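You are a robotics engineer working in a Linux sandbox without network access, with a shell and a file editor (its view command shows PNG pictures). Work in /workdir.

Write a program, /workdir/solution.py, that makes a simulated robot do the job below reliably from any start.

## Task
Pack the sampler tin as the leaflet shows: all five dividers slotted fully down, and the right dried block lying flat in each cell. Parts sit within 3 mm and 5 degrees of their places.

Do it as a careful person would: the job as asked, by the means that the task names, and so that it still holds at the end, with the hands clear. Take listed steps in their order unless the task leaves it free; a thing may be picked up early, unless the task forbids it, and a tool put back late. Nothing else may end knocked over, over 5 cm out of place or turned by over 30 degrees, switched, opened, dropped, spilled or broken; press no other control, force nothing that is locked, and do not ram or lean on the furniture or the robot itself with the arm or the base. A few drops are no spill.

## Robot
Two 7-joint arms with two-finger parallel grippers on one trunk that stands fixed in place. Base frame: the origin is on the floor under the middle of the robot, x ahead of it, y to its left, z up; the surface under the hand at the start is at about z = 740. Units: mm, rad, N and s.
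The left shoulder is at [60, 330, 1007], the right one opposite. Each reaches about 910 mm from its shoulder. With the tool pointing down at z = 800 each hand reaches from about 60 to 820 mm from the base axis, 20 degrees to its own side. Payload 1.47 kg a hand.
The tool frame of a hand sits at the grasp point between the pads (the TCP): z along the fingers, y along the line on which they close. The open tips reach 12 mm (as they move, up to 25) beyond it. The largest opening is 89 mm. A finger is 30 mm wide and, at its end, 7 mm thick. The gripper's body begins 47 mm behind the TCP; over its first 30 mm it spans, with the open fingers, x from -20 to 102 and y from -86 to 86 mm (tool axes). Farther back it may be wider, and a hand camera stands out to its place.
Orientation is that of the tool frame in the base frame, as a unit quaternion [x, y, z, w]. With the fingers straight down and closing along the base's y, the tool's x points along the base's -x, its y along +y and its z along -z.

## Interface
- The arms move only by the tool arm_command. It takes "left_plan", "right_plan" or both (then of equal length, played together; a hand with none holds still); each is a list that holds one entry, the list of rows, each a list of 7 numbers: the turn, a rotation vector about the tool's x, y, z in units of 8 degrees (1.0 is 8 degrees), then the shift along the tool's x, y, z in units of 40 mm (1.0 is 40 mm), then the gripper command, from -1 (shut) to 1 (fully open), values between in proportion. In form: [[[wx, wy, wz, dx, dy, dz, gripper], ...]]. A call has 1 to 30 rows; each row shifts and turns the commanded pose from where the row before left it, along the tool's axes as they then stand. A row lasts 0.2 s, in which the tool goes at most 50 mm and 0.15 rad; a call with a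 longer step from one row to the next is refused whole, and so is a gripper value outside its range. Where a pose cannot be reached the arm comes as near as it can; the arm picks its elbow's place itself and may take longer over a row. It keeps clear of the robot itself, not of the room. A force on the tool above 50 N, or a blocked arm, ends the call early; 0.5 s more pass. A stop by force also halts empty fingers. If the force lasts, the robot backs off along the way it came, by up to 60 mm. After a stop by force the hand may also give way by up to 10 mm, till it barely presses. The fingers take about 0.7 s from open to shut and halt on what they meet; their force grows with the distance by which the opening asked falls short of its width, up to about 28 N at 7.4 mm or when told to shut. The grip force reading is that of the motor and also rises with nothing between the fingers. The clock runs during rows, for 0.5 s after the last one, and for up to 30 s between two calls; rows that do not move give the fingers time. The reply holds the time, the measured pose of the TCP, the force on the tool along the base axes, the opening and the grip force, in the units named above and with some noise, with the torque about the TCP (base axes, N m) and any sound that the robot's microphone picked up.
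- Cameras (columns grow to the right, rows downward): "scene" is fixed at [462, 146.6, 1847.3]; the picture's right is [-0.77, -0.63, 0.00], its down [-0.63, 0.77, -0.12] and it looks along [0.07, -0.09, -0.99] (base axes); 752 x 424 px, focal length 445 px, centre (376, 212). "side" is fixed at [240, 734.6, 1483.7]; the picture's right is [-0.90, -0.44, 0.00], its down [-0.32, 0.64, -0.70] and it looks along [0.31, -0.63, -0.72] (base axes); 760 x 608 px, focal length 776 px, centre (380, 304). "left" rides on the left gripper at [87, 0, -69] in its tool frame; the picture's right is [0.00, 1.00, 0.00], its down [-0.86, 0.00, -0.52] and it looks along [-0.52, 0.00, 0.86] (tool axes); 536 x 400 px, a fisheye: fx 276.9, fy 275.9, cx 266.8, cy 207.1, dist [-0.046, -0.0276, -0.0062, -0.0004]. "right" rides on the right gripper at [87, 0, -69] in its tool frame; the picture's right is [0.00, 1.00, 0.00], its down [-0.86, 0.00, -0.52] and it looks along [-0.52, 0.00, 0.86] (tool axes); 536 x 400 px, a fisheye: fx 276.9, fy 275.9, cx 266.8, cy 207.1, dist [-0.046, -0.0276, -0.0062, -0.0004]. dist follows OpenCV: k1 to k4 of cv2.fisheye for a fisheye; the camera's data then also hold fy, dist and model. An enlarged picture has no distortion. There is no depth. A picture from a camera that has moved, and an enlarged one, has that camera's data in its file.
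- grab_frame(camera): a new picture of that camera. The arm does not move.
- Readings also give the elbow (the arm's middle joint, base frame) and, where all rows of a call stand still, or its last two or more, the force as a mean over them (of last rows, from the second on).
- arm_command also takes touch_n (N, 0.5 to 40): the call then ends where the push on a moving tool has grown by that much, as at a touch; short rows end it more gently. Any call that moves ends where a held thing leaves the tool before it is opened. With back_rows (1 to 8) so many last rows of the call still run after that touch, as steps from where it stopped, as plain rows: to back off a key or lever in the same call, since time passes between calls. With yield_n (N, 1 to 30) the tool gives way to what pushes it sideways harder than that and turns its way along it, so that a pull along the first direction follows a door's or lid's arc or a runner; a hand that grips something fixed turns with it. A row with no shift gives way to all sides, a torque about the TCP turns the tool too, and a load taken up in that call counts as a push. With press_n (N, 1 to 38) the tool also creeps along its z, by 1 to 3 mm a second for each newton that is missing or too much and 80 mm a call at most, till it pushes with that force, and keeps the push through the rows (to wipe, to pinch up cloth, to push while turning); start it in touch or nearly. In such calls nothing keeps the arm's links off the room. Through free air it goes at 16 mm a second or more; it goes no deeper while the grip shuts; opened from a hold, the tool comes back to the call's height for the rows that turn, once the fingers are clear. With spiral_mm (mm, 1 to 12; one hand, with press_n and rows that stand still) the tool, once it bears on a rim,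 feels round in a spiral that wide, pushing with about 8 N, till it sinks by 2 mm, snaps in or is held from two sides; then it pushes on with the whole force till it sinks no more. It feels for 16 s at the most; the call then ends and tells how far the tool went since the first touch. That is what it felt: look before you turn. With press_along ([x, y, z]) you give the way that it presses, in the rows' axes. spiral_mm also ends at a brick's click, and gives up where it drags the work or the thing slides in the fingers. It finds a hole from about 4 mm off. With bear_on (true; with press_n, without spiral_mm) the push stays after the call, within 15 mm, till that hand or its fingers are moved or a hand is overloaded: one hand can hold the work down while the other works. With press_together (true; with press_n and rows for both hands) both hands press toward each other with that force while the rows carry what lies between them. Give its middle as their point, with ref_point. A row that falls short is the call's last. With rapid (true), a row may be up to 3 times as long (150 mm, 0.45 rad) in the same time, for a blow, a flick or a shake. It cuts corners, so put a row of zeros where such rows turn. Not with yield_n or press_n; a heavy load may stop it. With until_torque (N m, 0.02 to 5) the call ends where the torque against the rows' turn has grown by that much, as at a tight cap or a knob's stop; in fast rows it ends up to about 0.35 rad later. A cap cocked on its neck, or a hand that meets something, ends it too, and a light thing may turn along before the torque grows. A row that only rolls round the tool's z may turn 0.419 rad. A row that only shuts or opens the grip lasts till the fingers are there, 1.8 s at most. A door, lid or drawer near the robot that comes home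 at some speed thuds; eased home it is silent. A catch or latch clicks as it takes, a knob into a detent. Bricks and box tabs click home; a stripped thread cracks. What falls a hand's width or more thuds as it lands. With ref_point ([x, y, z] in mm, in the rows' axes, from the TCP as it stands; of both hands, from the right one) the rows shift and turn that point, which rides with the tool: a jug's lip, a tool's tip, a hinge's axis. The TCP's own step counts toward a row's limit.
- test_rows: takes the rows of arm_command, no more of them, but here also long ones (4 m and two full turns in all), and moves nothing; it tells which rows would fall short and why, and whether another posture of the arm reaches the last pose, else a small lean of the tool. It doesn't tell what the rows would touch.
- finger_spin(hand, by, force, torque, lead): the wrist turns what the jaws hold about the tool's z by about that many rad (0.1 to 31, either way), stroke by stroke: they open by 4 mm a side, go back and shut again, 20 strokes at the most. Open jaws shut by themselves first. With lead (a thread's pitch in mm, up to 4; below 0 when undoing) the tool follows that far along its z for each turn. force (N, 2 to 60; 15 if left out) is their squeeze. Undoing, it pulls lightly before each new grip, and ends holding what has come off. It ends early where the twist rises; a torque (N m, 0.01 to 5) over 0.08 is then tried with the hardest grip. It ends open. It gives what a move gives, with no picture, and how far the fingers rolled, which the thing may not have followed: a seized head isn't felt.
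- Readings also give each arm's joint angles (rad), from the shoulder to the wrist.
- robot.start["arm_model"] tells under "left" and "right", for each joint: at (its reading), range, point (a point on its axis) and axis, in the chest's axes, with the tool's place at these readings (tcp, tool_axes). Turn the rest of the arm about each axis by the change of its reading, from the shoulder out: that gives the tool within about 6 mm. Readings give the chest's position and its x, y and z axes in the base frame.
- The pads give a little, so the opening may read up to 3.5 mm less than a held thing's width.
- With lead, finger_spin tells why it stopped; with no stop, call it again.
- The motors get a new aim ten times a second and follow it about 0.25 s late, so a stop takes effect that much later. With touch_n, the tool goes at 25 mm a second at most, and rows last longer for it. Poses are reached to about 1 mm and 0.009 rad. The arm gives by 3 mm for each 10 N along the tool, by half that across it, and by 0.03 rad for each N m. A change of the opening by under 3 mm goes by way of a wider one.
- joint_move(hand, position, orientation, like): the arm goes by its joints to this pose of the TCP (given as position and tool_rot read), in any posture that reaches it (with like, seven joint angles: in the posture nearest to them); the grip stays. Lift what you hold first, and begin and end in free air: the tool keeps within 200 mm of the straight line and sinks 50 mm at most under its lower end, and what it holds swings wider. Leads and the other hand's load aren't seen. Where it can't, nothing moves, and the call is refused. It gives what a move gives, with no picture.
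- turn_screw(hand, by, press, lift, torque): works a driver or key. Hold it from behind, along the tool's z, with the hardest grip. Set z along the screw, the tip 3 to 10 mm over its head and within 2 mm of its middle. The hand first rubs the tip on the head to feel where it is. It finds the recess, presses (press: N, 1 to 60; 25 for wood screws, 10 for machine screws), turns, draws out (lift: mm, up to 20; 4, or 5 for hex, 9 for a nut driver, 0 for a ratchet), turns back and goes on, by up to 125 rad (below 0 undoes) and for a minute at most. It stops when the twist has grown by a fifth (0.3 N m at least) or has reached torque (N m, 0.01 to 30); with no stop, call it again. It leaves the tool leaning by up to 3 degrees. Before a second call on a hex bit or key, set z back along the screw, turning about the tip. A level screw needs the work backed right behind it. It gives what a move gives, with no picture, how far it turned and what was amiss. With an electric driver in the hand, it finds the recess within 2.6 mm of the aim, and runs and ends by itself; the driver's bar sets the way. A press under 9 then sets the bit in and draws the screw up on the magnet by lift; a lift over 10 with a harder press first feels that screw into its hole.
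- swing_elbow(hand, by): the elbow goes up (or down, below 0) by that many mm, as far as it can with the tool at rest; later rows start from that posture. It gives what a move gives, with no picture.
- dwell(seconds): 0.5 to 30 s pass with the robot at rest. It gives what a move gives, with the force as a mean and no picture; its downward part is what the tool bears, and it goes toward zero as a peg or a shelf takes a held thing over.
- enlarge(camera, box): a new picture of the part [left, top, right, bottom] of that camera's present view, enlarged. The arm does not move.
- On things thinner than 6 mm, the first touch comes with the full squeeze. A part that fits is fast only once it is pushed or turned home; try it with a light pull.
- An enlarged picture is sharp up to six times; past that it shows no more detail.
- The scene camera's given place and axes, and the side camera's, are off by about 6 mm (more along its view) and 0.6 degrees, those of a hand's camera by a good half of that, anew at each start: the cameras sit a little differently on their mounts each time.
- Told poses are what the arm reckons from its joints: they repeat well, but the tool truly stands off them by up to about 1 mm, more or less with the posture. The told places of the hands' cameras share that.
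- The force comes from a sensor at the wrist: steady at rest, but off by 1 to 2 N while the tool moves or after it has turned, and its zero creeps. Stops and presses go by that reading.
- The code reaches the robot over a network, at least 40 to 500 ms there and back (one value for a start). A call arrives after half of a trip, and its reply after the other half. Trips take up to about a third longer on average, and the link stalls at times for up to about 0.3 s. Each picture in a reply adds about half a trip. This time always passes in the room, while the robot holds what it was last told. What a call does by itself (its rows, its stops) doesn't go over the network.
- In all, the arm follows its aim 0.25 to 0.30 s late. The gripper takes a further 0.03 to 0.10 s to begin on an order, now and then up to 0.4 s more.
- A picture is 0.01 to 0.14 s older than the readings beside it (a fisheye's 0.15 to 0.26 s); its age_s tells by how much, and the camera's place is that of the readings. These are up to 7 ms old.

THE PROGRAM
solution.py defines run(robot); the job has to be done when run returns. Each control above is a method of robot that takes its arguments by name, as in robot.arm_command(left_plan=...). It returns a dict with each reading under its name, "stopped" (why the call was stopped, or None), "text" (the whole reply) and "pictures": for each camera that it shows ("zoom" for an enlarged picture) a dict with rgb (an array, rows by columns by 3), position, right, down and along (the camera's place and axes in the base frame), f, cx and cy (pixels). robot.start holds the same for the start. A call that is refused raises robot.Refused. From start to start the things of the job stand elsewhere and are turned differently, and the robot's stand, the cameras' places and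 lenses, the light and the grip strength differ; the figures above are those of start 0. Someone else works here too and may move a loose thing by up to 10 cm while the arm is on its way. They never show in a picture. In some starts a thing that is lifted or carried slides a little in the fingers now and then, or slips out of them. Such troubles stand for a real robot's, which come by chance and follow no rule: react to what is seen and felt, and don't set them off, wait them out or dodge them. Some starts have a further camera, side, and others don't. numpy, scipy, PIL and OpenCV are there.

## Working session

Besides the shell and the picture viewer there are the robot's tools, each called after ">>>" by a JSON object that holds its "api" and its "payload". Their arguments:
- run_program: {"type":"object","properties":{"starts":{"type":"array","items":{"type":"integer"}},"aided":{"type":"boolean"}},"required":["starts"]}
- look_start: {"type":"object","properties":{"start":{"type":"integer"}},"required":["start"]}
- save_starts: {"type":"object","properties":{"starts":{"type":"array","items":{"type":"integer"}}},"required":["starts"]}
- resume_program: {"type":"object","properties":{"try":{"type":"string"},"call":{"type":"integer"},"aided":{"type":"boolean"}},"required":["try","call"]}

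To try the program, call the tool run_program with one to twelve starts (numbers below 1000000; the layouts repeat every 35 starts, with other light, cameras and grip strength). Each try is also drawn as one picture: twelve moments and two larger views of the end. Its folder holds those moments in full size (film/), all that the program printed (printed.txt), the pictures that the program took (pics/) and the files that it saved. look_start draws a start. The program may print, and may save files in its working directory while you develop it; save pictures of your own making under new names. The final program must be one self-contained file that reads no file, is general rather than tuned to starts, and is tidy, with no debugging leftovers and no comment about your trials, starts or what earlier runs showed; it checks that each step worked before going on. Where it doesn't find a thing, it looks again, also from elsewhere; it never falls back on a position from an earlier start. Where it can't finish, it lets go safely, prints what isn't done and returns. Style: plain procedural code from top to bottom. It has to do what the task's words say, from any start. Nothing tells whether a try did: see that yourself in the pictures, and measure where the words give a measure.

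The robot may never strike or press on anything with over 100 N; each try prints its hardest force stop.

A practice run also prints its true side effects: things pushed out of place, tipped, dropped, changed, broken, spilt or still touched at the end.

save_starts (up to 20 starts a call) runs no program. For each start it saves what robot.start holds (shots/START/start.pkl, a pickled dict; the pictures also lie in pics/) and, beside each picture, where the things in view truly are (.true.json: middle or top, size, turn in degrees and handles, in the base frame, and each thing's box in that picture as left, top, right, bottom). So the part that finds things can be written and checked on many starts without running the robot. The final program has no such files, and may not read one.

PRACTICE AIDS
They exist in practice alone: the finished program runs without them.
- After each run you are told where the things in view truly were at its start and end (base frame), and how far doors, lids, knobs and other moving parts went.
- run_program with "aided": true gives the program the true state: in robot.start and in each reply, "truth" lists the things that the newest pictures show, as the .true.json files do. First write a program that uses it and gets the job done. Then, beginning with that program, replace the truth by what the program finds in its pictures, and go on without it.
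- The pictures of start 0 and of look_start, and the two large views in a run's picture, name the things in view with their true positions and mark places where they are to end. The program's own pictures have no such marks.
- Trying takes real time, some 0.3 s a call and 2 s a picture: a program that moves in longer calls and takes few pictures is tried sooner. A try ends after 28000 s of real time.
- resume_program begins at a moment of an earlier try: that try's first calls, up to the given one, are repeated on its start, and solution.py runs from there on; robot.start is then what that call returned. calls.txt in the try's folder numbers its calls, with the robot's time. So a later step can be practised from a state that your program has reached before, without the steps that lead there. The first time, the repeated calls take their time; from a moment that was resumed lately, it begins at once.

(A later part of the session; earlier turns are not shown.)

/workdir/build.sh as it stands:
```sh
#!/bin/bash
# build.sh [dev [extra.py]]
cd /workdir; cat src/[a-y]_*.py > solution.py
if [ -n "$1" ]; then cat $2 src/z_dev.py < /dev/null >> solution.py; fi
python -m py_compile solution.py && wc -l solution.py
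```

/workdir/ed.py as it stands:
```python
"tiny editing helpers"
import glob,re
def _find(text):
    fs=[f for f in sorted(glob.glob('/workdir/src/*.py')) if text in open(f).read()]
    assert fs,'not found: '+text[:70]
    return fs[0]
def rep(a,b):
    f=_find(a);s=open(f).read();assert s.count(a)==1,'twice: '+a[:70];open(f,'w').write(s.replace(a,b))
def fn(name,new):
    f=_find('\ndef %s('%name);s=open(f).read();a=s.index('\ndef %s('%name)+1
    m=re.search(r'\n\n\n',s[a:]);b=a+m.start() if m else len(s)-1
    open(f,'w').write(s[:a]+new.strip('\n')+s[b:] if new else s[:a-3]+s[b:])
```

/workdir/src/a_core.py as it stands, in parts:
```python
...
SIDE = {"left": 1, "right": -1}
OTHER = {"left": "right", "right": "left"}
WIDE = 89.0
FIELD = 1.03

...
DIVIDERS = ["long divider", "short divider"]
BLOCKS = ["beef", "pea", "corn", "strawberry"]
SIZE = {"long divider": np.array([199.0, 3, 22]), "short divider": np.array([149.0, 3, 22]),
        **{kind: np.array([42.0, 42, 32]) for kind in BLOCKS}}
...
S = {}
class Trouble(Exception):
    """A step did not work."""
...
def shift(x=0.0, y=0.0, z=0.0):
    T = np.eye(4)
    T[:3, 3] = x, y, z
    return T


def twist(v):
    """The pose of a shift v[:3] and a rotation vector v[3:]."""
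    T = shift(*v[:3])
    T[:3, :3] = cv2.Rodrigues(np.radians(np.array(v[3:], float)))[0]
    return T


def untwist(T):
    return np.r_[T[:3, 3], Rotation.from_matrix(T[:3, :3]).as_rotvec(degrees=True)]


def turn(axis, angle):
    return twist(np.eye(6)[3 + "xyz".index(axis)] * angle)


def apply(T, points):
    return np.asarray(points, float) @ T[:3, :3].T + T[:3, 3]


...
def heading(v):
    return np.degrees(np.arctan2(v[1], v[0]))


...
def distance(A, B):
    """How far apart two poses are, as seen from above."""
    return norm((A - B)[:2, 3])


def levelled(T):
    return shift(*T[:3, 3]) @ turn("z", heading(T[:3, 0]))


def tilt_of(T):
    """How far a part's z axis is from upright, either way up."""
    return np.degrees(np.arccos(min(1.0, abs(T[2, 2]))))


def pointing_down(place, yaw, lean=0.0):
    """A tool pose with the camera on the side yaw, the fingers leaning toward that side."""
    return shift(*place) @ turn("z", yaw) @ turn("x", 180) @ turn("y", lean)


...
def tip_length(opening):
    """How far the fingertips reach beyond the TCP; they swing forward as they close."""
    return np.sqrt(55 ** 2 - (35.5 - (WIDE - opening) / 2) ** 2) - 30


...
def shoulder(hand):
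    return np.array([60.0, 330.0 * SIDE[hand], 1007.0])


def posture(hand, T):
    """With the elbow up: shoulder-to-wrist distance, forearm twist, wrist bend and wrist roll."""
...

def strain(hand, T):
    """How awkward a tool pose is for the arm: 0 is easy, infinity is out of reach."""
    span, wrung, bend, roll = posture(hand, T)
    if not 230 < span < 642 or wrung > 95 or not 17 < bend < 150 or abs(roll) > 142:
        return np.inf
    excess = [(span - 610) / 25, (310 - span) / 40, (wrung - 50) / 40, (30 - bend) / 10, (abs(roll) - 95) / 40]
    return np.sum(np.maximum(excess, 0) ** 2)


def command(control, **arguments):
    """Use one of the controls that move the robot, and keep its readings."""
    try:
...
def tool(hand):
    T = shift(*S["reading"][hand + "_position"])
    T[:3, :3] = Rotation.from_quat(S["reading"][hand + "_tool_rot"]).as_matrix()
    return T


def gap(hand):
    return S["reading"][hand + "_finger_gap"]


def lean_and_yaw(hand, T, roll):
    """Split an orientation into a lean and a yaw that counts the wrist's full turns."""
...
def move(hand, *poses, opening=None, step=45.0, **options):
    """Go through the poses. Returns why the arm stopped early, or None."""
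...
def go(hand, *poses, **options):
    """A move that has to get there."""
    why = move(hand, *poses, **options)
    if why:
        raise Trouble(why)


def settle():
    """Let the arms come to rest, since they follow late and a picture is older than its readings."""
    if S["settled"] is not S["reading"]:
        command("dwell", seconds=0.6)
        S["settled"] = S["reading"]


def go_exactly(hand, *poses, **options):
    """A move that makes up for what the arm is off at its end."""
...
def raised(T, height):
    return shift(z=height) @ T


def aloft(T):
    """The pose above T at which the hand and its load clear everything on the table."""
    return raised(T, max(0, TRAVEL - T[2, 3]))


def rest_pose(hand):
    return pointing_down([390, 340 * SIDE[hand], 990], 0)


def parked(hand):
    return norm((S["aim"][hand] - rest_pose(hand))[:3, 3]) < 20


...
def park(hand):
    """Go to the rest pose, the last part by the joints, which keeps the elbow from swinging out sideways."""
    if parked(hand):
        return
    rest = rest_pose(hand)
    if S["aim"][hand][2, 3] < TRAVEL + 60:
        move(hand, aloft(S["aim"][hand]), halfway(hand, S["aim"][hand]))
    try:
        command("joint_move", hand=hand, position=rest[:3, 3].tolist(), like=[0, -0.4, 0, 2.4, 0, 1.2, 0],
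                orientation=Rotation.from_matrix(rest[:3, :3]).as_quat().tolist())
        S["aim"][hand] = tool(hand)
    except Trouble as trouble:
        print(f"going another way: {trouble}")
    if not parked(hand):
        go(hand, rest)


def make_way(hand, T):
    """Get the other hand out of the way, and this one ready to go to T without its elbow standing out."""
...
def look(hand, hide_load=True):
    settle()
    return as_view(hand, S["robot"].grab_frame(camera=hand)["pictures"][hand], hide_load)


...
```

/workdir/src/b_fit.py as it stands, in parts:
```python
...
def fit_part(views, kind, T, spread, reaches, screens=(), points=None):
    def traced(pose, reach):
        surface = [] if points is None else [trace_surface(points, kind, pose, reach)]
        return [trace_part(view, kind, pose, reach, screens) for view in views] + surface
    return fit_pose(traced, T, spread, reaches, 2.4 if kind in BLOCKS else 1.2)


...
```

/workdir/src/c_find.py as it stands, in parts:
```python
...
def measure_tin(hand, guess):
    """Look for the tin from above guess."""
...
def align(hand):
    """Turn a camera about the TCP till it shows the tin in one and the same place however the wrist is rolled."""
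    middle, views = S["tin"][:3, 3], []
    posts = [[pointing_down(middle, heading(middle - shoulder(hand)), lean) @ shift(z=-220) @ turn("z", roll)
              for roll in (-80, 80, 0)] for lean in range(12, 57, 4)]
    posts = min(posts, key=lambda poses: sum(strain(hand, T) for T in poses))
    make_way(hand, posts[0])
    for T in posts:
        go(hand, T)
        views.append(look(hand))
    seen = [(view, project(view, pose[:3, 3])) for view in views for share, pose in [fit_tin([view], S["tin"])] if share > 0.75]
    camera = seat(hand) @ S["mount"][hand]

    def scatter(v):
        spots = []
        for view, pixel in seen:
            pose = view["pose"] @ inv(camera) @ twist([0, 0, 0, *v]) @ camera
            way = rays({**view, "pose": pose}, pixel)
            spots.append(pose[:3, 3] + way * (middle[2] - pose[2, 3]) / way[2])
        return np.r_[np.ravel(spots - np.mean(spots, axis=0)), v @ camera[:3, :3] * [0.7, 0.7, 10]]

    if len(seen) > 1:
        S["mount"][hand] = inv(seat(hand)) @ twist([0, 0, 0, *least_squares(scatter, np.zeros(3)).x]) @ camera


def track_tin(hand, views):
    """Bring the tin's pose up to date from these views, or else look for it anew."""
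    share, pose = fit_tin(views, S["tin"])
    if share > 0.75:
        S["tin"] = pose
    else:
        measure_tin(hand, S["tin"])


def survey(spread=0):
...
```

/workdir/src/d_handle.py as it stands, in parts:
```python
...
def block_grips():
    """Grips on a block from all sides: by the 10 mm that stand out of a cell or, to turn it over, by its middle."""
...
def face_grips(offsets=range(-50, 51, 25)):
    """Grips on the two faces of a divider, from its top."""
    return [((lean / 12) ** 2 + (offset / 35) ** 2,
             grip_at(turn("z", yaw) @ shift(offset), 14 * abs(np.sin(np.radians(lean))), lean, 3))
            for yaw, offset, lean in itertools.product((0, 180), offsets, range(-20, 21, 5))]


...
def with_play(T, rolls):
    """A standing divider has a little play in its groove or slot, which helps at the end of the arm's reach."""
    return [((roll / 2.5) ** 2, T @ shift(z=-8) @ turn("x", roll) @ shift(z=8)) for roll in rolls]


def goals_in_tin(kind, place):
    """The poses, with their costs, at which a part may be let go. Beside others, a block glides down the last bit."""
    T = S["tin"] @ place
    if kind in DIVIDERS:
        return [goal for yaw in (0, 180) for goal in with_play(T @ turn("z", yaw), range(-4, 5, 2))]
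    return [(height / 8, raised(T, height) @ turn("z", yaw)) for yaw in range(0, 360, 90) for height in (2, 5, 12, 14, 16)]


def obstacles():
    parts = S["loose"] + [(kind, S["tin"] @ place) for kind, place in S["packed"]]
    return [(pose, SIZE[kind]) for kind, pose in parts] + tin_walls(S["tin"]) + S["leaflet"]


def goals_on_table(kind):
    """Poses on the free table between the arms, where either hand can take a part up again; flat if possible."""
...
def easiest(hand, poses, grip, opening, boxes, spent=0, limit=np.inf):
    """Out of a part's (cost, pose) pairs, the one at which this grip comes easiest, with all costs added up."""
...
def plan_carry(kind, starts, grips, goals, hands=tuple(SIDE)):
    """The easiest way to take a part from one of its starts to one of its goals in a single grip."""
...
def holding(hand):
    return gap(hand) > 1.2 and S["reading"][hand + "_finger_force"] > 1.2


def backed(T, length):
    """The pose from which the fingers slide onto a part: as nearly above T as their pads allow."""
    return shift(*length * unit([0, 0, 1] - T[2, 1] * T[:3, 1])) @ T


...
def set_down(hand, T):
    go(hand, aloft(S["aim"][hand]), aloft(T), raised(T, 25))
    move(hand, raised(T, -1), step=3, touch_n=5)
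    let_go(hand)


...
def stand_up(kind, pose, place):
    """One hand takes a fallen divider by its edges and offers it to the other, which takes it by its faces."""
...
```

```bash
cd /workdir && cat src/d_handle.py
```

```text
# ---------------------------------------------------------------- choosing grips

def grip_at(frame, height, lean, width):
    """The tool pose whose fingertips, this far apart, are at a height above the origin of frame."""
    return frame @ pointing_down([0, 0, height], 0, lean) @ shift(z=-tip_length(width))


def block_grips():
    """Grips on a block from all sides: by the 10 mm that stand out of a cell or, to turn it over, by its middle."""
    grips = []
    for rotation, lean in itertools.product(Rotation.create_group("O").as_rotvec(degrees=True), range(-45, 46, 5)):
        frame = twist([0, 0, 0, *rotation])
        _, width, height = SIZE["beef"] @ abs(frame[:3, :3])
        for cost, level in ((0, height / 2 - 10 + 8 * abs(np.sin(np.radians(lean)))), (2, 2)):
            grips.append(((lean / 15) ** 2 + cost, grip_at(frame, level, lean, width)))
    return grips


def face_grips(offsets=range(-50, 51, 25)):
    """Grips on the two faces of a divider, from its top."""
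    return [((lean / 12) ** 2 + (offset / 35) ** 2,
             grip_at(turn("z", yaw) @ shift(offset), 14 * abs(np.sin(np.radians(lean))), lean, 3))
            for yaw, offset, lean in itertools.product((0, 180), offsets, range(-20, 21, 5))]


def edge_grips(offsets):
    """Grips on the two long edges of a divider that lies flat."""
    return [(0, grip_at(turn("x", roll) @ turn("z", yaw) @ shift(offset), -1, 0, 22))
            for roll, yaw, offset in itertools.product((90, -90), (0, 180), offsets)]


def width_in(kind, grip):
    return round(SIZE[kind] @ abs(grip[:3, 1]))


def with_play(T, rolls):
    """A standing divider has a little play in its groove or slot, which helps at the end of the arm's reach."""
    return [((roll / 2.5) ** 2, T @ shift(z=-8) @ turn("x", roll) @ shift(z=8)) for roll in rolls]


def goals_in_tin(kind, place):
    """The poses, with their costs, at which a part may be let go. Beside others, a block glides down the last bit."""
    T = S["tin"] @ place
    if kind in DIVIDERS:
        return [goal for yaw in (0, 180) for goal in with_play(T @ turn("z", yaw), range(-4, 5, 2))]
    return [(height / 8, raised(T, height) @ turn("z", yaw)) for yaw in range(0, 360, 90) for height in (2, 5, 12, 14, 16)]


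def obstacles():
    parts = S["loose"] + [(kind, S["tin"] @ place) for kind, place in S["packed"]]
    return [(pose, SIZE[kind]) for kind, pose in parts] + tin_walls(S["tin"]) + S["leaflet"]


def goals_on_table(kind):
    """Poses on the free table between the arms, where either hand can take a part up again; flat if possible."""
    flat = [(0, turn("x", roll + 90 * (kind in DIVIDERS))) for roll in (0, 180)]
    on_edge = [(20, turn(axis, roll)) for axis in "xy" for roll in (90, -90) if kind in BLOCKS]
    goals, boxes, body = [], obstacles(), grid(*[np.linspace(-0.5, 0.5, count) for count in (9, 2, 2)]) * SIZE[kind]
    for (cost, lying), yaw in itertools.product(flat + on_edge, range(0, 360, 45)):
        poses = [shift(x, y, TABLE + 1 + SIZE[kind] @ abs(lying[2, :3]) / 2) @ turn("z", yaw) @ lying
                 for x in (430, 390, 350) for y in (0, -70, 70)]
        goals.append((cost, max(poses, key=lambda T: min([70] + [beyond(*box, apply(T, body)).min() for box in boxes]))))
    return goals


@functools.lru_cache
def gripper_points(opening):
    """Points all over the gripper, its camera and the box on its other side."""
    boxes = gripper_boxes(opening) + [(shift(95, 0, -95), (50, 70, 80)), (shift(-70, 0, -185), (60, 60, 70))]
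    return np.vstack([apply(pose, grid(*[np.linspace(-0.5, 0.5, count) for count in (7, 3, 4)]) * size).reshape(-1, 3)
                      for pose, size in boxes])


def easiest(hand, poses, grip, opening, boxes, spent=0, limit=np.inf):
    """Out of a part's (cost, pose) pairs, the one at which this grip comes easiest, with all costs added up."""
    best = (limit, None)
    for cost, pose in sorted(poses, key=first):
        T = pose @ grip
        if spent + cost >= best[0] or T[2, 2] > -0.48:
            continue
        cost += spent + strain(hand, T) + strain(hand, aloft(T)) / 4
        if cost < best[0]:
            points = apply(T, gripper_points(opening))
            room = min([points[:, 2].min() - TABLE + 2] + [beyond(*box, points).min() for box in boxes])
            cost += (1 / (1 + room) if room > 0.3 else 30 - 10 * room) + 4 * misses_near(T, 10)
            best = min(best, (cost, pose), key=first)
    return best


def plan_carry(kind, starts, grips, goals, hands=tuple(SIDE)):
    """The easiest way to take a part from one of its starts to one of its goals in a single grip."""
    best, boxes = {"cost": np.inf}, obstacles()
    for (cost, grip), hand in itertools.product(sorted(grips, key=first), hands):
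        width = width_in(kind, grip)
        cost, start = easiest(hand, starts, grip, width + 18, boxes, cost + 0.3 * parked(hand), best["cost"])
        cost, goal = easiest(hand, goals, grip, width + 6, boxes, cost, best["cost"])
        if cost < best["cost"]:
            best = {"cost": cost, "hand": hand, "grip": grip, "start": start, "goal": goal, "width": width}
    return best


# ---------------------------------------------------------------- handling the parts

def holding(hand):
    return gap(hand) > 1.2 and S["reading"][hand + "_finger_force"] > 1.2


def backed(T, length):
    """The pose from which the fingers slide onto a part: as nearly above T as their pads allow."""
    return shift(*length * unit([0, 0, 1] - T[2, 1] * T[:3, 1])) @ T


def close_on(kind, plan):
    """Shut the fingers on a part, lightly on a block, which would crumble."""
    hand = plan["hand"]
    for opening in plan["width"] + 6, plan["width"] - 4 if kind in BLOCKS else 0:
        go(hand, opening=opening)
    settle()
    if not holding(hand) or abs(gap(hand) - plan["width"]) > 4:
        raise Trouble(f"the {kind} was not gripped")
    off = untwist(inv(tool(hand)) @ plan["start"] @ plan["grip"]) * [1, 0, 1, 0, 1, 0]
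    S["held"][hand] = kind, twist(off) @ inv(plan["grip"])


def pick_up(kind, pose, plan):
    hand, T = plan["hand"], plan["start"] @ plan["grip"]
    near, flat = backed(T, 26), plan["width"] == 22
    make_way(hand, T)
    go_exactly(hand, aloft(near), near, opening=plan["width"] + 18)
    share, seen = fit_part([look(hand)], kind, pose, [2, 2, 2, 1, 1, 1], (5, 3))
    if share < 0.35 or distance(seen, pose) > 4:
        raise Trouble(f"the {kind} has moved")
    touched = move(hand, backed(T, -2 * flat), step=2 if flat else 5, touch_n=5)
    if touched and tool(hand)[2, 3] > T[2, 3] + 4:
        S["misses"].append(T)
        raise Trouble(f"the fingers met something beside the {kind}")
    if touched:
        go(hand, raised(S["aim"][hand], 1))
    close_on(kind, plan)
    S["source"] = S["aim"][hand]
    go(hand, raised(T, 20), step=8)
    go(hand, aloft(T), step=20)
    if not holding(hand):
        raise Trouble(f"the {kind} slipped out")


def let_go(hand):
    """Open just enough and draw the fingers away."""
    S["held"].pop(hand, None)
    move(hand, opening=gap(hand) + (6.5 if gap(hand) > 15 else 12))
    settle()
    move(hand, backed(S["aim"][hand], 20), step=8)
    move(hand, aloft(S["aim"][hand]))


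def set_down(hand, T):
    go(hand, aloft(S["aim"][hand]), aloft(T), raised(T, 25))
    move(hand, raised(T, -1), step=3, touch_n=5)
    let_go(hand)


def put_in(hand, place):
    """Lower the held part into its place in the tin, looking at the tin last thing before."""
    kind, load = S["held"][hand]
    for _ in range(4):
        tin = S["tin"]
        cost, goal = easiest(hand, goals_in_tin(kind, place), inv(load), 48 if kind in BLOCKS else 9, obstacles())
        if cost > 100:
            break
        go(hand, aloft(S["aim"][hand]), aloft(goal @ inv(load)))
        track_tin(hand, [look(hand)])
        if distance(tin, S["tin"]) > 10:
            continue
        T = S["tin"] @ inv(tin) @ goal @ inv(load)
        go_exactly(hand, aloft(T), raised(T, 30 if kind in DIVIDERS else 40), step=20)
        if not holding(hand):
            raise Trouble(f"the {kind} slipped out")
        if kind in BLOCKS:
            move(hand, T, step=5, touch_n=4)
        elif move(hand, raised(T, -3), step=3, touch_n=8) and tool(hand)[2, 3] > T[2, 3] + 2 and holding(hand):
            move(hand, *[S["aim"][hand]] * 5, press_n=10, spiral_mm=3)
            S["aim"][hand] = tool(hand)
        if not holding(hand) or (tool(hand) @ load - S["tin"] @ place)[2, 3] < (18.5 if kind in BLOCKS else 7):
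            return let_go(hand)
    raise Trouble(f"the {kind} does not go in")


def nudge(point, force, motion):
    """Rest the shut fingertips on a part at this point, and draw it along by a motion."""
    poses = [(strain(hand, T) + strain(hand, aloft(T)) + (lean / 10) ** 2 + parked(hand), hand, T)
             for hand in SIDE for lean in range(0, 31, 5)
             for T in [pointing_down(point, heading(point - shoulder(hand)), lean) @ shift(13 * (lean > 0), 0, -tip_length(0))]]
    _, hand, T = min(poses, key=first)
    make_way(hand, T)
    go_exactly(hand, aloft(T), raised(T, 10), opening=0)
    move(hand, raised(T, -12), step=0.8, touch_n=force)
    move(hand, motion @ S["aim"][hand], step=0.8, touch_n=8)
    go(hand, aloft(S["aim"][hand]), step=20)


def stand_up(kind, pose, place):
    """One hand takes a fallen divider by its edges and offers it to the other, which takes it by its faces."""
    ways = []
    for giver, yaw, roll in itertools.product(SIDE, (0, 180), (-45, 45)):
        offer = shift(450, 0, TRAVEL + 20) @ turn("z", yaw) @ turn("x", roll)
        if offer[1, 2] * SIDE[giver] < 0:
            give = plan_carry(kind, [(0, pose)], edge_grips((-42, 42)), [(0, offer)], [giver])
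            take = plan_carry(kind, [(0, offer)], face_grips([0]), goals_in_tin(kind, place), [OTHER[giver]])
            ways.append((give["cost"] + take["cost"], give, take))
    cost, give, take = min(ways, key=first)
    if cost > 30:
        return relay(kind, pose, edge_grips(range(-60, 61, 20)))
    pick_up(kind, pose, give)
    offered, taken = give["goal"] @ inv(S["held"][give["hand"]][1]), take["start"] @ take["grip"]
    go_exactly(give["hand"], offered)
    go_exactly(take["hand"], taken @ shift(z=-100), taken @ shift(z=-30), opening=30)
    go(take["hand"], taken, step=5, touch_n=6)
    close_on(kind, take)
    del S["held"][give["hand"]]
    go(give["hand"], opening=40)
    go(give["hand"], offered @ shift(z=-100), step=15)
    park(give["hand"])
    put_in(take["hand"], place)
    return S["tin"] @ place


def relay(kind, pose, grips):
    """Lay a part flat on the free table, for a better grip or for the other hand."""
    plan = plan_carry(kind, [(0, pose)], grips, goals_on_table(kind))
    if plan["cost"] > 120:
        S["misses"].append(levelled(pose))
        raise Trouble(f"the {kind} cannot be gripped")
    pick_up(kind, pose, plan)
    set_down(plan["hand"], plan["goal"] @ plan["grip"])
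    return plan["goal"]


def carry(kind, pose, place):
    """Bring a part into its place, or a step nearer to it. Returns where it should now be."""
    if kind in BLOCKS:
        pose = levelled(pose) if tilt_of(pose) < 4 else pose
        plan = plan_carry(kind, [(0, pose)], [grip for grip in block_grips() if grip[0] < 2], goals_in_tin(kind, place))
        if plan["cost"] > 25:
            return relay(kind, pose, block_grips())
    elif tilt_of(pose) > 30:
        return stand_up(kind, pose, place)
    else:
        pose = levelled(pose) if tilt_of(pose) < 1.5 else pose
        plan = plan_carry(kind, with_play(pose, range(-9, 10, 3)), face_grips(), goals_in_tin(kind, place))
        if plan["cost"] > 120:
            raise Trouble(f"the {kind} cannot be gripped")
    pick_up(kind, pose, plan)
    put_in(plan["hand"], place)
    return S["tin"] @ place
```

```bash
cd /workdir && cat src/e_main.py src/z_dev.py
```

```text
# ---------------------------------------------------------------- the job

def steps():
    """The parts in the leaflet's order, each with its place in the frame of the tin."""
    dividers = [("long divider", shift(0, y, 2)) for y in (25, -25)] + [
        ("short divider", shift(x, 0, 2) @ turn("z", 90)) for x in (0, 50, -50)]
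    return dividers + [(kind, shift(50.2 * (column - 1.5), 50.3 * (1 - row), 7))
                       for kind in BLOCKS for row in range(3) for column in range(4) if PATTERN[row][column] == kind]


def misfit(kind, pose, place):
    """The shift and the turn by which a part is off its place."""
    turns = itertools.product((0, 180), range(0, 360, 90)) if kind in BLOCKS else ((0, 0), (0, 180))
    return min((untwist(inv(S["tin"] @ place) @ pose @ turn("x", flip) @ turn("z", yaw)) for flip, yaw in turns),
               key=lambda error: norm(error[3:]))


def seated(kind, error, ease=1.0):
    """Whether a part that is off by this error is down in its place; ease widens the limits."""
    if kind in BLOCKS:
        return norm(error[:2]) < 2.1 * ease and abs(error[5]) < 3.5 * ease and -6 < error[2] < 3 and norm(error[3:5]) < 9
    high_end = error[2] + SIZE[kind][0] / 2 * abs(np.radians(error[4]))
    return norm(error[:2]) < 2.8 and norm(error[[3, 5]]) < 3 and high_end < 1.6 * ease ** 2


def correct(kind, pose, place):
    """Press a divider down at its higher end, or draw a block to the middle of its cell."""
    error, goal = misfit(kind, pose, place), S["tin"] @ place
    if kind in BLOCKS:
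        nudge(pose[:3, 3] + [0, 0, 16], 2.5, goal @ inv(goal @ twist(error * [1, 1, 0, 0, 0, 1])))
    else:
        end = -np.sign(error[4]) * 0.2 * SIZE[kind][0] * (abs(error[4]) > 1)
        nudge(apply(goal @ twist(error), [end, 0, 11]), 12, np.eye(4))
    return goal


def clear_hands():
    """Put back whatever is held, and bring both arms to rest."""
    for hand, attempt in itertools.product(SIDE, range(3)):
        try:
            if hand in S["held"] and holding(hand):
                set_down(hand, S["source"] if attempt < 2 else raised(tool(hand), TABLE + 25 - tool(hand)[2, 3]))
            elif not parked(hand):
                let_go(hand)
            park(hand)
        except Trouble as trouble:
            print(f"the {hand} hand is not clear yet: {trouble}")


def pack(kind, guess=None):
    """Get one more part of a kind into a place, and see that it sits there."""
    failures = corrections = 0
    free = [step for step in S["to do"] if step[0] == kind]
    for _ in range(24):
        try:
            if failures and guess is None:
                survey(30 * ((failures - 1) % 3))
            pose = inspect(kind, choose(kind) if guess is None else guess)
            _, place = min(free, key=lambda step: distance(S["tin"] @ step[1], pose) > 12)
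            error = misfit(kind, pose, place)
            if seated(kind, error, 1 + 0.1 * corrections):
                S["packed"].append((kind, place))
                S["to do"] = [step for step in S["to do"] if step[1] is not place]
                return
            if seated(kind, error, 3) and corrections < 4:
                guess, corrections = correct(kind, pose, place), corrections + 1
            else:
                guess, corrections = carry(kind, pose, place), 0
        except Trouble as trouble:
            print(f"trying again: {trouble}")
            guess, failures = None, failures + 1
            clear_hands()
    raise Trouble(f"a {kind} could not be packed")


def review(kinds):
    """Check the packed parts of these kinds once more, since the work on their neighbours may have shifted them."""
    for kind, place in [step for step in S["packed"] if step[0] in kinds]:
        S["packed"] = [step for step in S["packed"] if step[1] is not place]
        S["to do"].append((kind, place))
        pack(kind, S["tin"] @ place)


def prepare():
    """Calibrate the cameras, and find the leaflet, the tin and the parts."""
    for spread in (0, 30, 60):
        try:
            for hand in SIDE:
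                park(hand)
                calibrate(hand)
            S["leaflet"] = find_leaflet()
            survey(spread)
            for hand in ("right", "left"):
                align(hand)
            return measure_tin("left", S["tin"])
        except Trouble as trouble:
            print(f"looking again: {trouble}")
    raise Trouble("the things on the table were not found")


def run(robot):
    S.update({"robot": robot, "reading": robot.start, "settled": None, "lens": {}, "mount": {}, "wood": {}, "held": {},
              "tin": np.eye(4), "leaflet": [], "loose": [], "packed": [], "misses": [], "to do": steps()})
    S.update(aim={hand: tool(hand) for hand in SIDE}, opening={hand: WIDE for hand in SIDE})
    try:
        prepare()
        for kinds in (DIVIDERS, BLOCKS):
            for kind in [kind for kind, _ in S["to do"] if kind in kinds]:
                pack(kind)
            review(kinds)
    except Trouble as trouble:
        print(f"not finished: {trouble}; not in place: {', '.join(kind for kind, _ in S['to do'])}")
    finally:
        clear_hands()


class _Rec:
    def __init__(s, robot): s.robot = robot; s.start = robot.start; s.Refused = robot.Refused; s.log = []; s.tag = ''; s.truth = []
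    def __getattr__(s, n):
        def f(**k):
            r = getattr(s.robot, n)(**k)
            e = dict(r)
            e['pictures'] = {c: {**p, 'rgb': cv2.imencode('.png', p['rgb'])[1]} for c, p in r.get('pictures', {}).items()}
            if e['pictures']: e['state'] = dict(mount=dict(S['mount']), wood=dict(S['wood']), tin=S['tin'], packed=list(S['packed']), todo=list(S['to do']), held=dict(S['held']), leaflet=S['leaflet'], loose=list(S['loose']))
            s.log.append((n, k, e, s.tag))
            if n == 'swing_elbow': print('      ~', len(s.log), 'swing', s.log[-2][2].get(k['hand'] + '_elbow'), r[k['hand'] + '_elbow'])
            if 'truth' in r: s.truth = r['truth']
            if r.get('stopped'): print('      !', len(s.log), s.tag, r['stopped'][:60], *[(r[h + '_position'][2], r[h + '_contact_force'][2]) for h in SIDE if h + '_plan' in k])
            for key in r:
                if 'out of reach' in key: print('   !!', len(s.log), s.tag, key[:25], r[key])
            return r
        return f


def _true(kind, T):
    ts = [t for t in S['robot'].truth or [] if kind in t['name']]
    if not ts: return ''
    t = min(ts, key=lambda t: norm(t['centre'] - T[:3, 3])); m = 90 if kind in BLOCKS else 180
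    return 'ERR %s %.1f tilt %.1f/%d' % (T[:3, 3] - t['centre'], (heading(T[:3, 0]) - t['yaw'] + m / 2) % m - m / 2, tilt_of(T), t['tilt'])


def _wrap(name, before=None, after=None, tag=True):
    f = globals().get(name)
    if f is None: return
    def g(*a, **k):
        R = S['robot']; old = R.tag
        if tag: R.tag = name
        if before: print('%4d %4d' % (len(R.log), S['reading']['t']), name, *before(*a))
        try: r = f(*a, **k)
        finally: R.tag = old
        if after: print('%4d %4d' % (len(R.log), S['reading']['t']), name, *after(r, *a))
        return r
    globals()[name] = g


_wrap('align', None, lambda r, h: (h, untwist(S['mount'][h]))); _wrap('calibrate'); _wrap('inspect'); _wrap('put_in'); _wrap('measure_tin'); _wrap('set_down'); _wrap('let_go'); _wrap('review', lambda *a: (), None, False)
_wrap('fit_mount', None, lambda r, v: (round(r[0], 2), untwist(r[1])), False)
_wrap('find_leaflet', None, lambda r: [(b[0][:3, 3], round(tilt_of(b[0]))) for b in r])
_wrap('survey', None, lambda r, *a: [sum(n == k for n, _ in S['loose']) for k in SIZE])
_wrap('fit_tin', None, lambda r, v, T, *a: (S['robot'].tag, round(r[0], 2), untwist(inv(T) @ r[1])[[0, 1, 5]], _true('tin', r[1])), False)
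for _n in ('fit_block', 'fit_divider'): _wrap(_n, None, lambda r, v, k, *a: (k, round(r[0], 2), r[1][:3, 3], _true(k, r[1])), False)
_wrap('pick_up', lambda k, P, p: (k, p['hand'], 'cost', round(p['cost'], 1), 'lean', round(tilt_of(p['grip'])), 'off', round(apply(p['grip'], [0, 0, 24])[0]), 'tilt', round(tilt_of(p['start'] @ p['grip']))))
_wrap('close_on', None, lambda r, k, p: (gap(p['hand']), S['reading'][p['hand'] + '_finger_force']), False)
_wrap('relay', lambda *a: ()); _wrap('stand_up', lambda *a: ()); _wrap('nudge', lambda *a: ()); _wrap('tamp', lambda *a: ())
_seated = seated
def seated(kind, e, *a):
    r = _seated(kind, e, *a)
    if norm(e[:2]) < 40 and a != (3,): print('          SEATED' if r else '          UNSEATED', kind, e)
    return r


_run = run
def run(robot):
    import contextlib, pickle, traceback
    robot = _Rec(robot); S['robot'] = robot; np.set_printoptions(precision=1, suppress=True, linewidth=200)
    with open('log.txt', 'w', buffering=1) as f, contextlib.redirect_stdout(f):
        try: _run(robot)
        except Exception: print(traceback.format_exc()); raise
        finally: pickle.dump(robot.log, open('log.pkl', 'wb'))
```

```bash
cd /workdir && cat sm.py mkres.py show.py calls.py dev.py; ls; ls runs; df -h . | tail -1; nproc
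```

```text
"short summary of run logs"
import sys,re,numpy as np
for d in sys.argv[1:]:
    T=open(d+'/log.txt').read().splitlines();print('==',d,T[-2][:10])
    E={}
    for l in T:
        m=re.search(r'(fit_\w+) (\w+).*?(\d\.\d+) .*ERR \[(.*?)\] (\S+)',l)
        if m and float(m[3])>.65: E.setdefault(m[1],[]).append([float(x) for x in m[4].split()]+[float(m[5])])
        if re.search(r'again|UNSEATED|relay|stand_up|not fini|Trace|Error|~|!!|blocked|not clear|another way',l): print('  ',' '.join(l.split())[:105])
    print('  ',*['%s rms %.1f max %.1f yaw %.1f;'%(k[4:],np.sqrt(np.mean(np.square(e)[:,:2])),np.abs(e)[:,:2].max(),np.abs(e)[:,3].max()) for k,e in E.items()],'touches',sum('put_in stopped' in l and 'force' in l for l in T),'measure',sum('measure_tin' in l for l in T)//2)
"mkres.py RUN CALL [extra.py]: dev build that restores the state at that call"
import sys,pickle,base64,os,numpy as np
L=pickle.load(open(sys.argv[1]+'/log.pkl','rb'));c=int(sys.argv[2])
st=dict([r['state'] for n,k,r,t in L[:c+1] if 'state' in r][-1]);st['to do']=st.pop('todo')
st['lens']={h:{k:v for k,v in r['pictures'][h].items() if k!='rgb'} for n,_,r,t in L[:60] for h in('left','right') if h in r['pictures']}
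open('x_res.py','w').write('''

def prepare():
    import pickle, base64
    S.update(pickle.loads(base64.b64decode(%r)))
    for h in SIDE: S["opening"][h] = gap(h)
    if not globals().get("NOSURVEY"): survey()
'''%base64.b64encode(pickle.dumps(st))+(open(sys.argv[3]).read() if len(sys.argv)>3 else ''))
os.system('./build.sh dev x_res.py')
"show.py RUN call,call.. [cols width kind]"
from dev import *
d=sys.argv[1];calls=eval('['+sys.argv[2]+']');cols=int(sys.argv[3]) if len(sys.argv)>3 else 3;w=int(sys.argv[4]) if len(sys.argv)>4 else 0
ims=[]
for v in load(d,None,calls):
    im=bgr(v);cv2.putText(im,'%d %s'%(v['call'],v['tag']),(5,20),0,.6,(0,255,255),1);ims.append(im)
    if len(sys.argv)>5: ims.append(np.uint8(np.dstack([stain(v,sys.argv[5])*255]*3)))
mont(ims,'v/a.png',cols,w or None)
"calls.py RUN hand from to"
from dev import *
L=pickle.load(open(sys.argv[1]+'/log.pkl','rb'));h=sys.argv[2]
for i in range(int(sys.argv[3])-1,int(sys.argv[4])):
    n,k,r,t=L[i]
    if h+'_position' in r:
        S['reading']=r;T=tool(h);p=k.get(h+'_plan')
        print(i+1,n[:3],t,len(p[0]) if p else '',round((p[0][-1][6]+1)*44.5,1) if p else '',r[h+'_position'],round(heading(T[:3,0])),round(tilt_of(T),1),'gap',r[h+'_finger_gap'],r[h+'_finger_force'],r[h+'_contact_force'],(r.get('stopped') or '')[:70],[r[k] for k in r if 'sound' in k or 'hear' in k] or '')
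"offline helpers: from dev import *  (execs src/[a-y]_*.py)"
import glob,pickle,sys,time
for _f in sorted(glob.glob('/workdir/src/[a-y]_*.py')): exec(compile(open(_f).read(),_f,'exec'))
from mont import mont
np.set_printoptions(precision=2,suppress=True,linewidth=200)
S.update(wood={},packed=[],leaflet=[],loose=[],misses=[],held={},mount={},seat={},lens={})
def load(d,tags=None,calls=None):
    "list of views with .tag .tool .gap .truth .call; mounts from the finger pictures"
    L=pickle.load(open(d+'/log.pkl','rb'));V=[];S['mount']={}
    for i,(n,k,r,tag) in enumerate(L):
        if 'left_position' in r: S['reading']=r
        for c,p in r['pictures'].items():
            cam=k.get('camera',c);mk=lambda:as_view(cam,{**p,'rgb':cv2.imdecode(p['rgb'],1)})
            if tag in('fingers','calibrate') and cam not in S['mount']: v=mk();S['mount'][cam]=fit_mount(v)[1];S['wood'][cam]=np.median(chroma(v)[265:335,170:360],(0,1))
            if r.get('state',{}).get('mount',{}).get(cam) is not None: S['mount'].update(r['state']['mount']);S['held']=r['state']['held']
            if tags is not None and tag not in tags or calls is not None and i+1 not in calls: continue
            v=mk();v.update(tag=tag,truth=r.get('truth'),call=i+1,camera=cam)
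            if cam in SIDE: v.update(tool=tool(cam),gap=gap(cam))
            V.append(v)
    return V
def bgr(v): return v['rgb'][...,::-1].copy()
def tpose(t): return shift(*t['centre'])@turn('z',t['yaw'])
def drawbox(im,v,T,size,col=(0,0,255)):
    C=corners(size)
    for a,b in itertools.combinations(C,2):
        if (a!=b).sum()==1: cv2.polylines(im,[np.int32((project(v,apply(T,np.linspace(a,b,12)))-.5)*16)],False,col,1,cv2.LINE_AA,4)
    return im
__pycache__
an1.py
ba.pkl
ba.py
build.sh
calls.py
collect_old.py
dev.py
ed.py
lib0.py
lib1.py
mkres.py
mont.py
pics
runs
shots
show.py
sm.py
solution.py
src
src_011
start0
t1.py
t10.py
t2.py
t3.py
t4.py
t5.py
t6.py
t7.py
t8.py
t9.py
tr.py
v
x_flat.py
x_grip.py
x_res.py
002_start1
003_start1
004_start1
005_start1
006_start11
006_start2
006_start7
007_start35
007_start38
007_start40
007_start41
007_start42
007_start45
007_start46
007_start48
007_start53
007_start72
007_start77
007_start81
008_start1
008_start15
008_start2
008_start9
009_start1
009_start14
009_start15
009_start17
009_start2
009_start9
010_start1
010_start14
011_start1
011_start11
011_start18
011_start41
011_start48
012_start11
012_start15
012_start16
012_start19
012_start2
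012_start48
012_start7
012_start8
013_start1
013_start18
013_start19
013_start2
014_start48
015_start48
/dev/vda        252G  3.8G   78G   5% /
2
```

```bash
cd /workdir && cat x_flat.py
```

```text
NOSURVEY = True
def pack(kind, guess=None):
    h = "left"; at = [720, 420]
    def where():
        take_post(h, (*at, 960), (*at, 755)); look(h)
        return max([t for t in S["robot"].truth if "short" in t["name"]], key=lambda t: t["tilt"])
    for mode in ("first", "raise", "stay", "deep", "press", "light"):
      o = []
      for off, roll, pitch in ((-42, 0, 0), (0, 1.2, 0), (0, -1.2, 0), (0, 2.5, 0), (0, -2.5, 0), (42, 0, 2))[:1 if mode == "first" else 9]:
        t = where()
        P = shift(*t["centre"]) @ turn("z", (t["yaw"] + (mode != "first") * 90) % 180 - (mode != "first") * 90) @ shift(off) @ turn("x", roll) @ turn("y", pitch)
        T = grip_at(P, -1, 0, 22)
        go_exactly(h, aloft(T), raised(T, 12), opening=32)
        move(h, raised(T, -4), step=1, touch_n=3)
        z = tool(h)[2, 3]
        if mode == "raise": go(h, raised(S["aim"][h], 1))
        if mode == "deep": go(h, raised(S["aim"][h], -2))
        if mode == "press":
            move(h, *[S["aim"][h]] * 3, press_n=6); S["aim"][h] = tool(h)
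            move(h, *[S["aim"][h]] * 4, press_n=6, opening=0); S["aim"][h] = tool(h)
        else: move(h, opening=17.5 if mode == "light" else 0)
        settle(); a = gap(h), S["reading"][h + "_contact_force"][2]
        move(h, raised(T, 15), step=5); settle()
        o.append("[z%.1f %.1f f%.0f > %.1f]" % (z, *a, gap(h)))
        if mode == "first":
            at = [450, 130]; go(h, aloft(T)); T = grip_at(shift(400, 130, 741) @ turn("z", 60), -1, 0, 22); go(h, aloft(T), raised(T, 15))
        move(h, raised(T, 1), step=3, touch_n=4); move(h, opening=32); move(h, aloft(T))
      print(mode, *o)
    raise Trouble("end")
```

View /workdir/start0/pics/000_side.png

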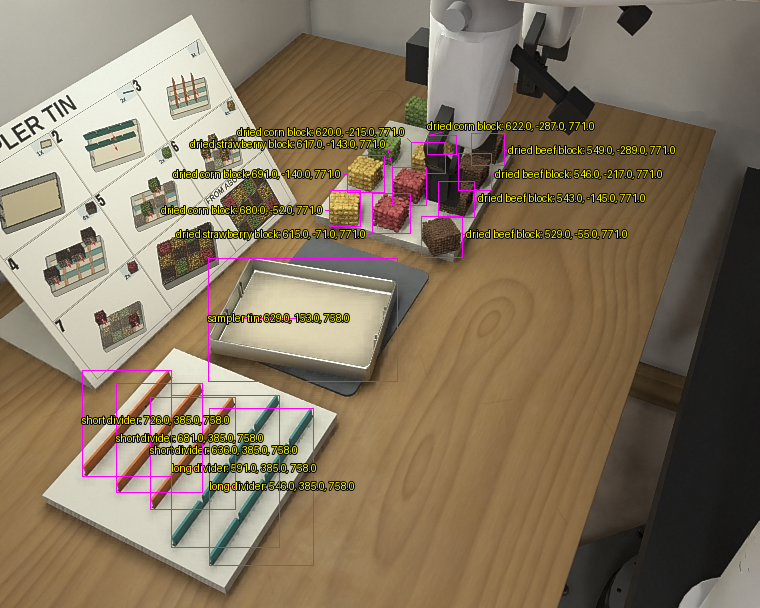

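```bash
cd /workdir && cp -r src src_015 && cat > e1.py <<'EOF'
from ed import *
fn('close_on','''
def close_on(kind, plan):
    """Shut the fingers lightly on a part: a block would crumble, and a divider held by its edges would roll."""
    hand, T = plan["hand"], plan["start"] @ plan["grip"]
    for opening in plan["width"] + 6, plan["width"] - 4:
        go(hand, opening=opening)
    settle()
    if not holding(hand) or abs(gap(hand) - plan["width"]) > 4:
        S["misses"].append(T)
        raise Trouble(f"the {kind} was not gripped")
    off = untwist(inv(tool(hand)) @ T) * [1, 0, 1, 0, 1, 0]
    S["held"][hand] = kind, twist(off) @ inv(plan["grip"])
''')
fn('pick_up','''
def pick_up(kind, pose, plan):
    """Take a part, after a last look at it. For a flat divider, the fingertips feel for what it lies on."""
    hand, T = plan["hand"], plan["start"] @ plan["grip"]
    near, flat = backed(T, 26), plan["width"] == 22
    make_way(hand, T)
    go_exactly(hand, aloft(near), near, opening=plan["width"] + 14)
    share, seen = fit_part([look(hand)], kind, pose, [2, 2, 2, 1, 1, 1], (5, 3))
    if share < 0.35 or distance(seen, pose) > 4:
        raise Trouble(f"the {kind} has moved")
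    touched = move(hand, backed(T, 6 * flat), step=4, touch_n=5)
    if flat and not touched:
        touched = move(hand, backed(T, -4), step=1, touch_n=3)
    if touched and tool(hand)[2, 3] > T[2, 3] + 4:
        S["misses"].append(T)
        raise Trouble(f"the fingers met something beside the {kind}")
    if touched and not flat:
        go(hand, raised(S["aim"][hand], 1))
    close_on(kind, plan)
    S["source"] = S["aim"][hand]
    go(hand, raised(T, 20), step=8)
    go(hand, aloft(T), step=20)
    if not holding(hand):
        raise Trouble(f"the {kind} slipped out")
''')
rep('width + 18, boxes','width + 14, boxes')
rep('[390, 340 * SIDE[hand], 990]','[380, 370 * SIDE[hand], 990]')
fn('strain','''
def strain(hand, T):
    """How awkward a tool pose is for the arm: 0 is easy, infinity is out of reach or too near the resting hand."""
    span, wrung, bend, roll = posture(hand, T)
    if not 230 < span < 642 or wrung > 95 or not 17 < bend < 150 or abs(roll) > 142:
        return np.inf
    if min(norm((T[:3, 3] - back * T[:3, 2] - REST[OTHER[hand]])[:2]) for back in (0, 247)) < 185:
        return np.inf
    excess = [(span - 610) / 25, (310 - span) / 40, (wrung - 50) / 40, (30 - bend) / 10, (abs(roll) - 95) / 40]
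    return np.sum(np.maximum(excess, 0) ** 2)
''')
fn('rest_pose','')
rep('WIDE = 89.0\n','REST = {"left": [380.0, 370.0, 990.0], "right": [380.0, -370.0, 990.0]}\nWIDE = 89.0\n')
rep('norm((S["aim"][hand] - rest_pose(hand))[:3, 3]) < 20','norm(S["aim"][hand][:3, 3] - REST[hand]) < 20')
rep('rest = rest_pose(hand)','rest = pointing_down(REST[hand], 0)')
rep('position=rest[:3, 3].tolist()','position=REST[hand]')
rep('''    middle, views = S["tin"][:3, 3], []
''','''    measure_tin(hand, S["tin"])
    middle, views = S["tin"][:3, 3], []
''')
EOF
python e1.py && grep -n "rest_pose" src/*.py; grep -n "nudge" runs/01[1-5]*/log.txt | head -20
```

```text
runs/011_start1/log.txt:140: 920 1075 nudge
runs/011_start1/log.txt:141:      ! 923 nudge stopped in row 16 (right hand): the force on the tool change (804.4, 1.0)
runs/011_start11/log.txt:119: 736  951 nudge
runs/011_start11/log.txt:120:      ! 739 nudge stopped in row 15 (right hand): the force on the tool change (807.2, 0.7)
runs/011_start11/log.txt:124: 753  971 nudge
runs/011_start11/log.txt:125:      ! 756 nudge stopped in row 15 (right hand): the force on the tool change (807.2, 0.7)
runs/011_start11/log.txt:136: 815 1042 nudge
runs/011_start11/log.txt:137:      ! 820 nudge stopped in row 14 (right hand): the force on the tool change (805.4, 1.2)
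runs/011_start11/log.txt:148: 879 1117 nudge
runs/011_start11/log.txt:149:      ! 884 nudge stopped in row 17 (left hand): the force on the tool changed (804.4, 0.8)
runs/011_start18/log.txt:62: 363  432 nudge
runs/011_start18/log.txt:63:      ! 366 nudge stopped in row 17 (right hand): the force on the tool change (804.5, 1.2)
runs/011_start18/log.txt:99: 611  722 nudge
runs/011_start18/log.txt:100:      ! 618 nudge stopped in row 17 (right hand): the force on the tool change (804.6, 0.9)
runs/011_start48/log.txt:174:1030 1310 nudge
runs/011_start48/log.txt:175:      ! 1033 nudge stopped in row 17 (left hand): the force on the tool changed (804.8, 1.0)
runs/012_start19/log.txt:151: 823 1156 nudge
runs/012_start19/log.txt:152:      ! 828 nudge stopped in row 15 (right hand): the force on the tool change (808.6, 0.1)
runs/012_start2/log.txt:292:2180 3015 nudge
runs/012_start2/log.txt:293:      ! 2183 nudge stopped in row 19 (right hand): the force on the tool change (805.7, 1.1)
```

```bash
cd /workdir && cat > e2.py <<'EOF'
from ed import *
fn('nudge','''
def nudge(point, force, motion):
    """Press the shut fingertips on a part at this point, and draw it along by a motion."""
    poses = [(strain(hand, T) + strain(hand, aloft(T)) + (lean / 10) ** 2 + parked(hand), hand, T)
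             for hand in SIDE for lean in range(0, 31, 5)
             for T in [pointing_down(point, heading(point - shoulder(hand)), lean) @ shift(13 * (lean > 0), 0, -tip_length(0))]]
    _, hand, T = min(poses, key=first)
    make_way(hand, T)
    go_exactly(hand, aloft(T), raised(T, 10), opening=0)
    if move(hand, raised(T, -12), step=1, touch_n=3):
        T = S["aim"][hand]
        move(hand, *[T] * 6, motion @ T, step=0.8, press_n=force, press_along=(-T[2, :3]).tolist(), touch_n=force + 8)
        S["aim"][hand] = tool(hand)
    go(hand, aloft(S["aim"][hand]), step=20)


def shove(kind, pose):
    """Draw a part that cannot be gripped to another spot, each time in another direction."""
    S["shoves"] += 1
    S["misses"] = [miss for miss in S["misses"] if distance(miss, pose) > 100]
    motion = shift(*apply(turn("z", 40 + 140 * S["shoves"]), [30, 0, 0]))
    nudge(pose[:3, 3] + [0, 0, min(SIZE[kind] / 2 / (abs(pose[2, :3]) + 1e-6))], 4, motion)
    return motion @ pose
''')
fn('relay','''
def relay(kind, pose, grips):
    """Lay a part flat on the free table, for a better grip or for the other hand."""
    plan = plan_carry(kind, [(0, pose)], grips, goals_on_table(kind))
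    if plan["cost"] > 70:
        return shove(kind, pose)
    pick_up(kind, pose, plan)
    set_down(plan["hand"], plan["goal"] @ plan["grip"])
    return plan["goal"]
''')
fn('carry','''
def carry(kind, pose, place):
    """Bring a part into its place, or a step nearer to it. Returns where it should now be."""
    fallen = kind in DIVIDERS and tilt_of(pose) > 30
    if (fallen or kind in BLOCKS) and sum(distance(miss, pose) < SIZE[kind][0] / 2 for miss in S["misses"]) > 3:
        return shove(kind, pose)
    if fallen:
        flat = levelled(pose) @ turn("x", 90 * np.sign(pose[2, 1]))
        return stand_up(kind, flat if abs(pose[2, 2]) < 0.2 and abs(pose[2, 0]) < 0.035 else pose, place)
    if kind in BLOCKS:
        pose = levelled(pose) if tilt_of(pose) < 4 else pose
        plan = plan_carry(kind, [(0, pose)], [grip for grip in block_grips() if grip[0] < 2], goals_in_tin(kind, place))
        if plan["cost"] > 25:
            return relay(kind, pose, block_grips())
    else:
        pose = levelled(pose) if tilt_of(pose) < 1.5 else pose
        plan = plan_carry(kind, with_play(pose, range(-9, 10, 3)), face_grips(), goals_in_tin(kind, place))
        if plan["cost"] > 120:
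            raise Trouble(f"the {kind} cannot be gripped")
    pick_up(kind, pose, plan)
    put_in(plan["hand"], place)
    return S["tin"] @ place
''')
rep('''2.5, goal @ inv(goal @ twist(error * [1, 1, 0, 0, 0, 1])))''','''4, goal @ inv(goal @ twist(error * [1.2, 1.2, 0, 0, 0, 1])))''')
rep('"misses": [], ','"misses": [], "shoves": 0, ')
EOF
python e2.py
cat > x_sab.py <<'EOF'


_put_in0 = put_in
def put_in(hand, place):
    if "rng" not in S: S["rng"] = np.random.default_rng(int(S["robot"].start["pictures"]["scene"]["rgb"].sum())); S["sab"] = [0, 0]
    rng = S["rng"]; kind, load = S["held"][hand]; b = int(kind in BLOCKS)
    if rng.random() < (0.35, 0.35)[b] and S["sab"][b] < (2, 5)[b]:
        S["sab"][b] += 1
        cost, goal = easiest(hand, goals_in_tin(kind, place), inv(load), 48 if b else 9, obstacles())
        A, B = aloft(S["aim"][hand]), aloft(goal @ inv(load)); f = min(1, rng.uniform(0, 1.1) ** 0.5)
        a, c = (lean_and_yaw(hand, T, posture(hand, T)[3]) for T in (A, B))
        at = lambda f: (lambda v: twist(v[:6]) @ pointing_down([0, 0, 0], v[6]))(a + f * (c - a))
        go(hand, A, at(max(0, f - 0.15))); move(hand, at(f), opening=gap(hand) + 9); settle()
        raise Trouble("SABOTAGE %s %.2f" % (kind, f))
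    return _put_in0(hand, place)
EOF
sed -i "s/_wrap('tamp', lambda \*a: ())/_wrap('shove', lambda *a: ())/" src/z_dev.py; sed -i 's/again|UNSEATED/again|shove|UNSEATED/' sm.py; rm -rf runs/*/pics; ./build.sh dev x_sab.py
```

```text
1292 solution.py
```

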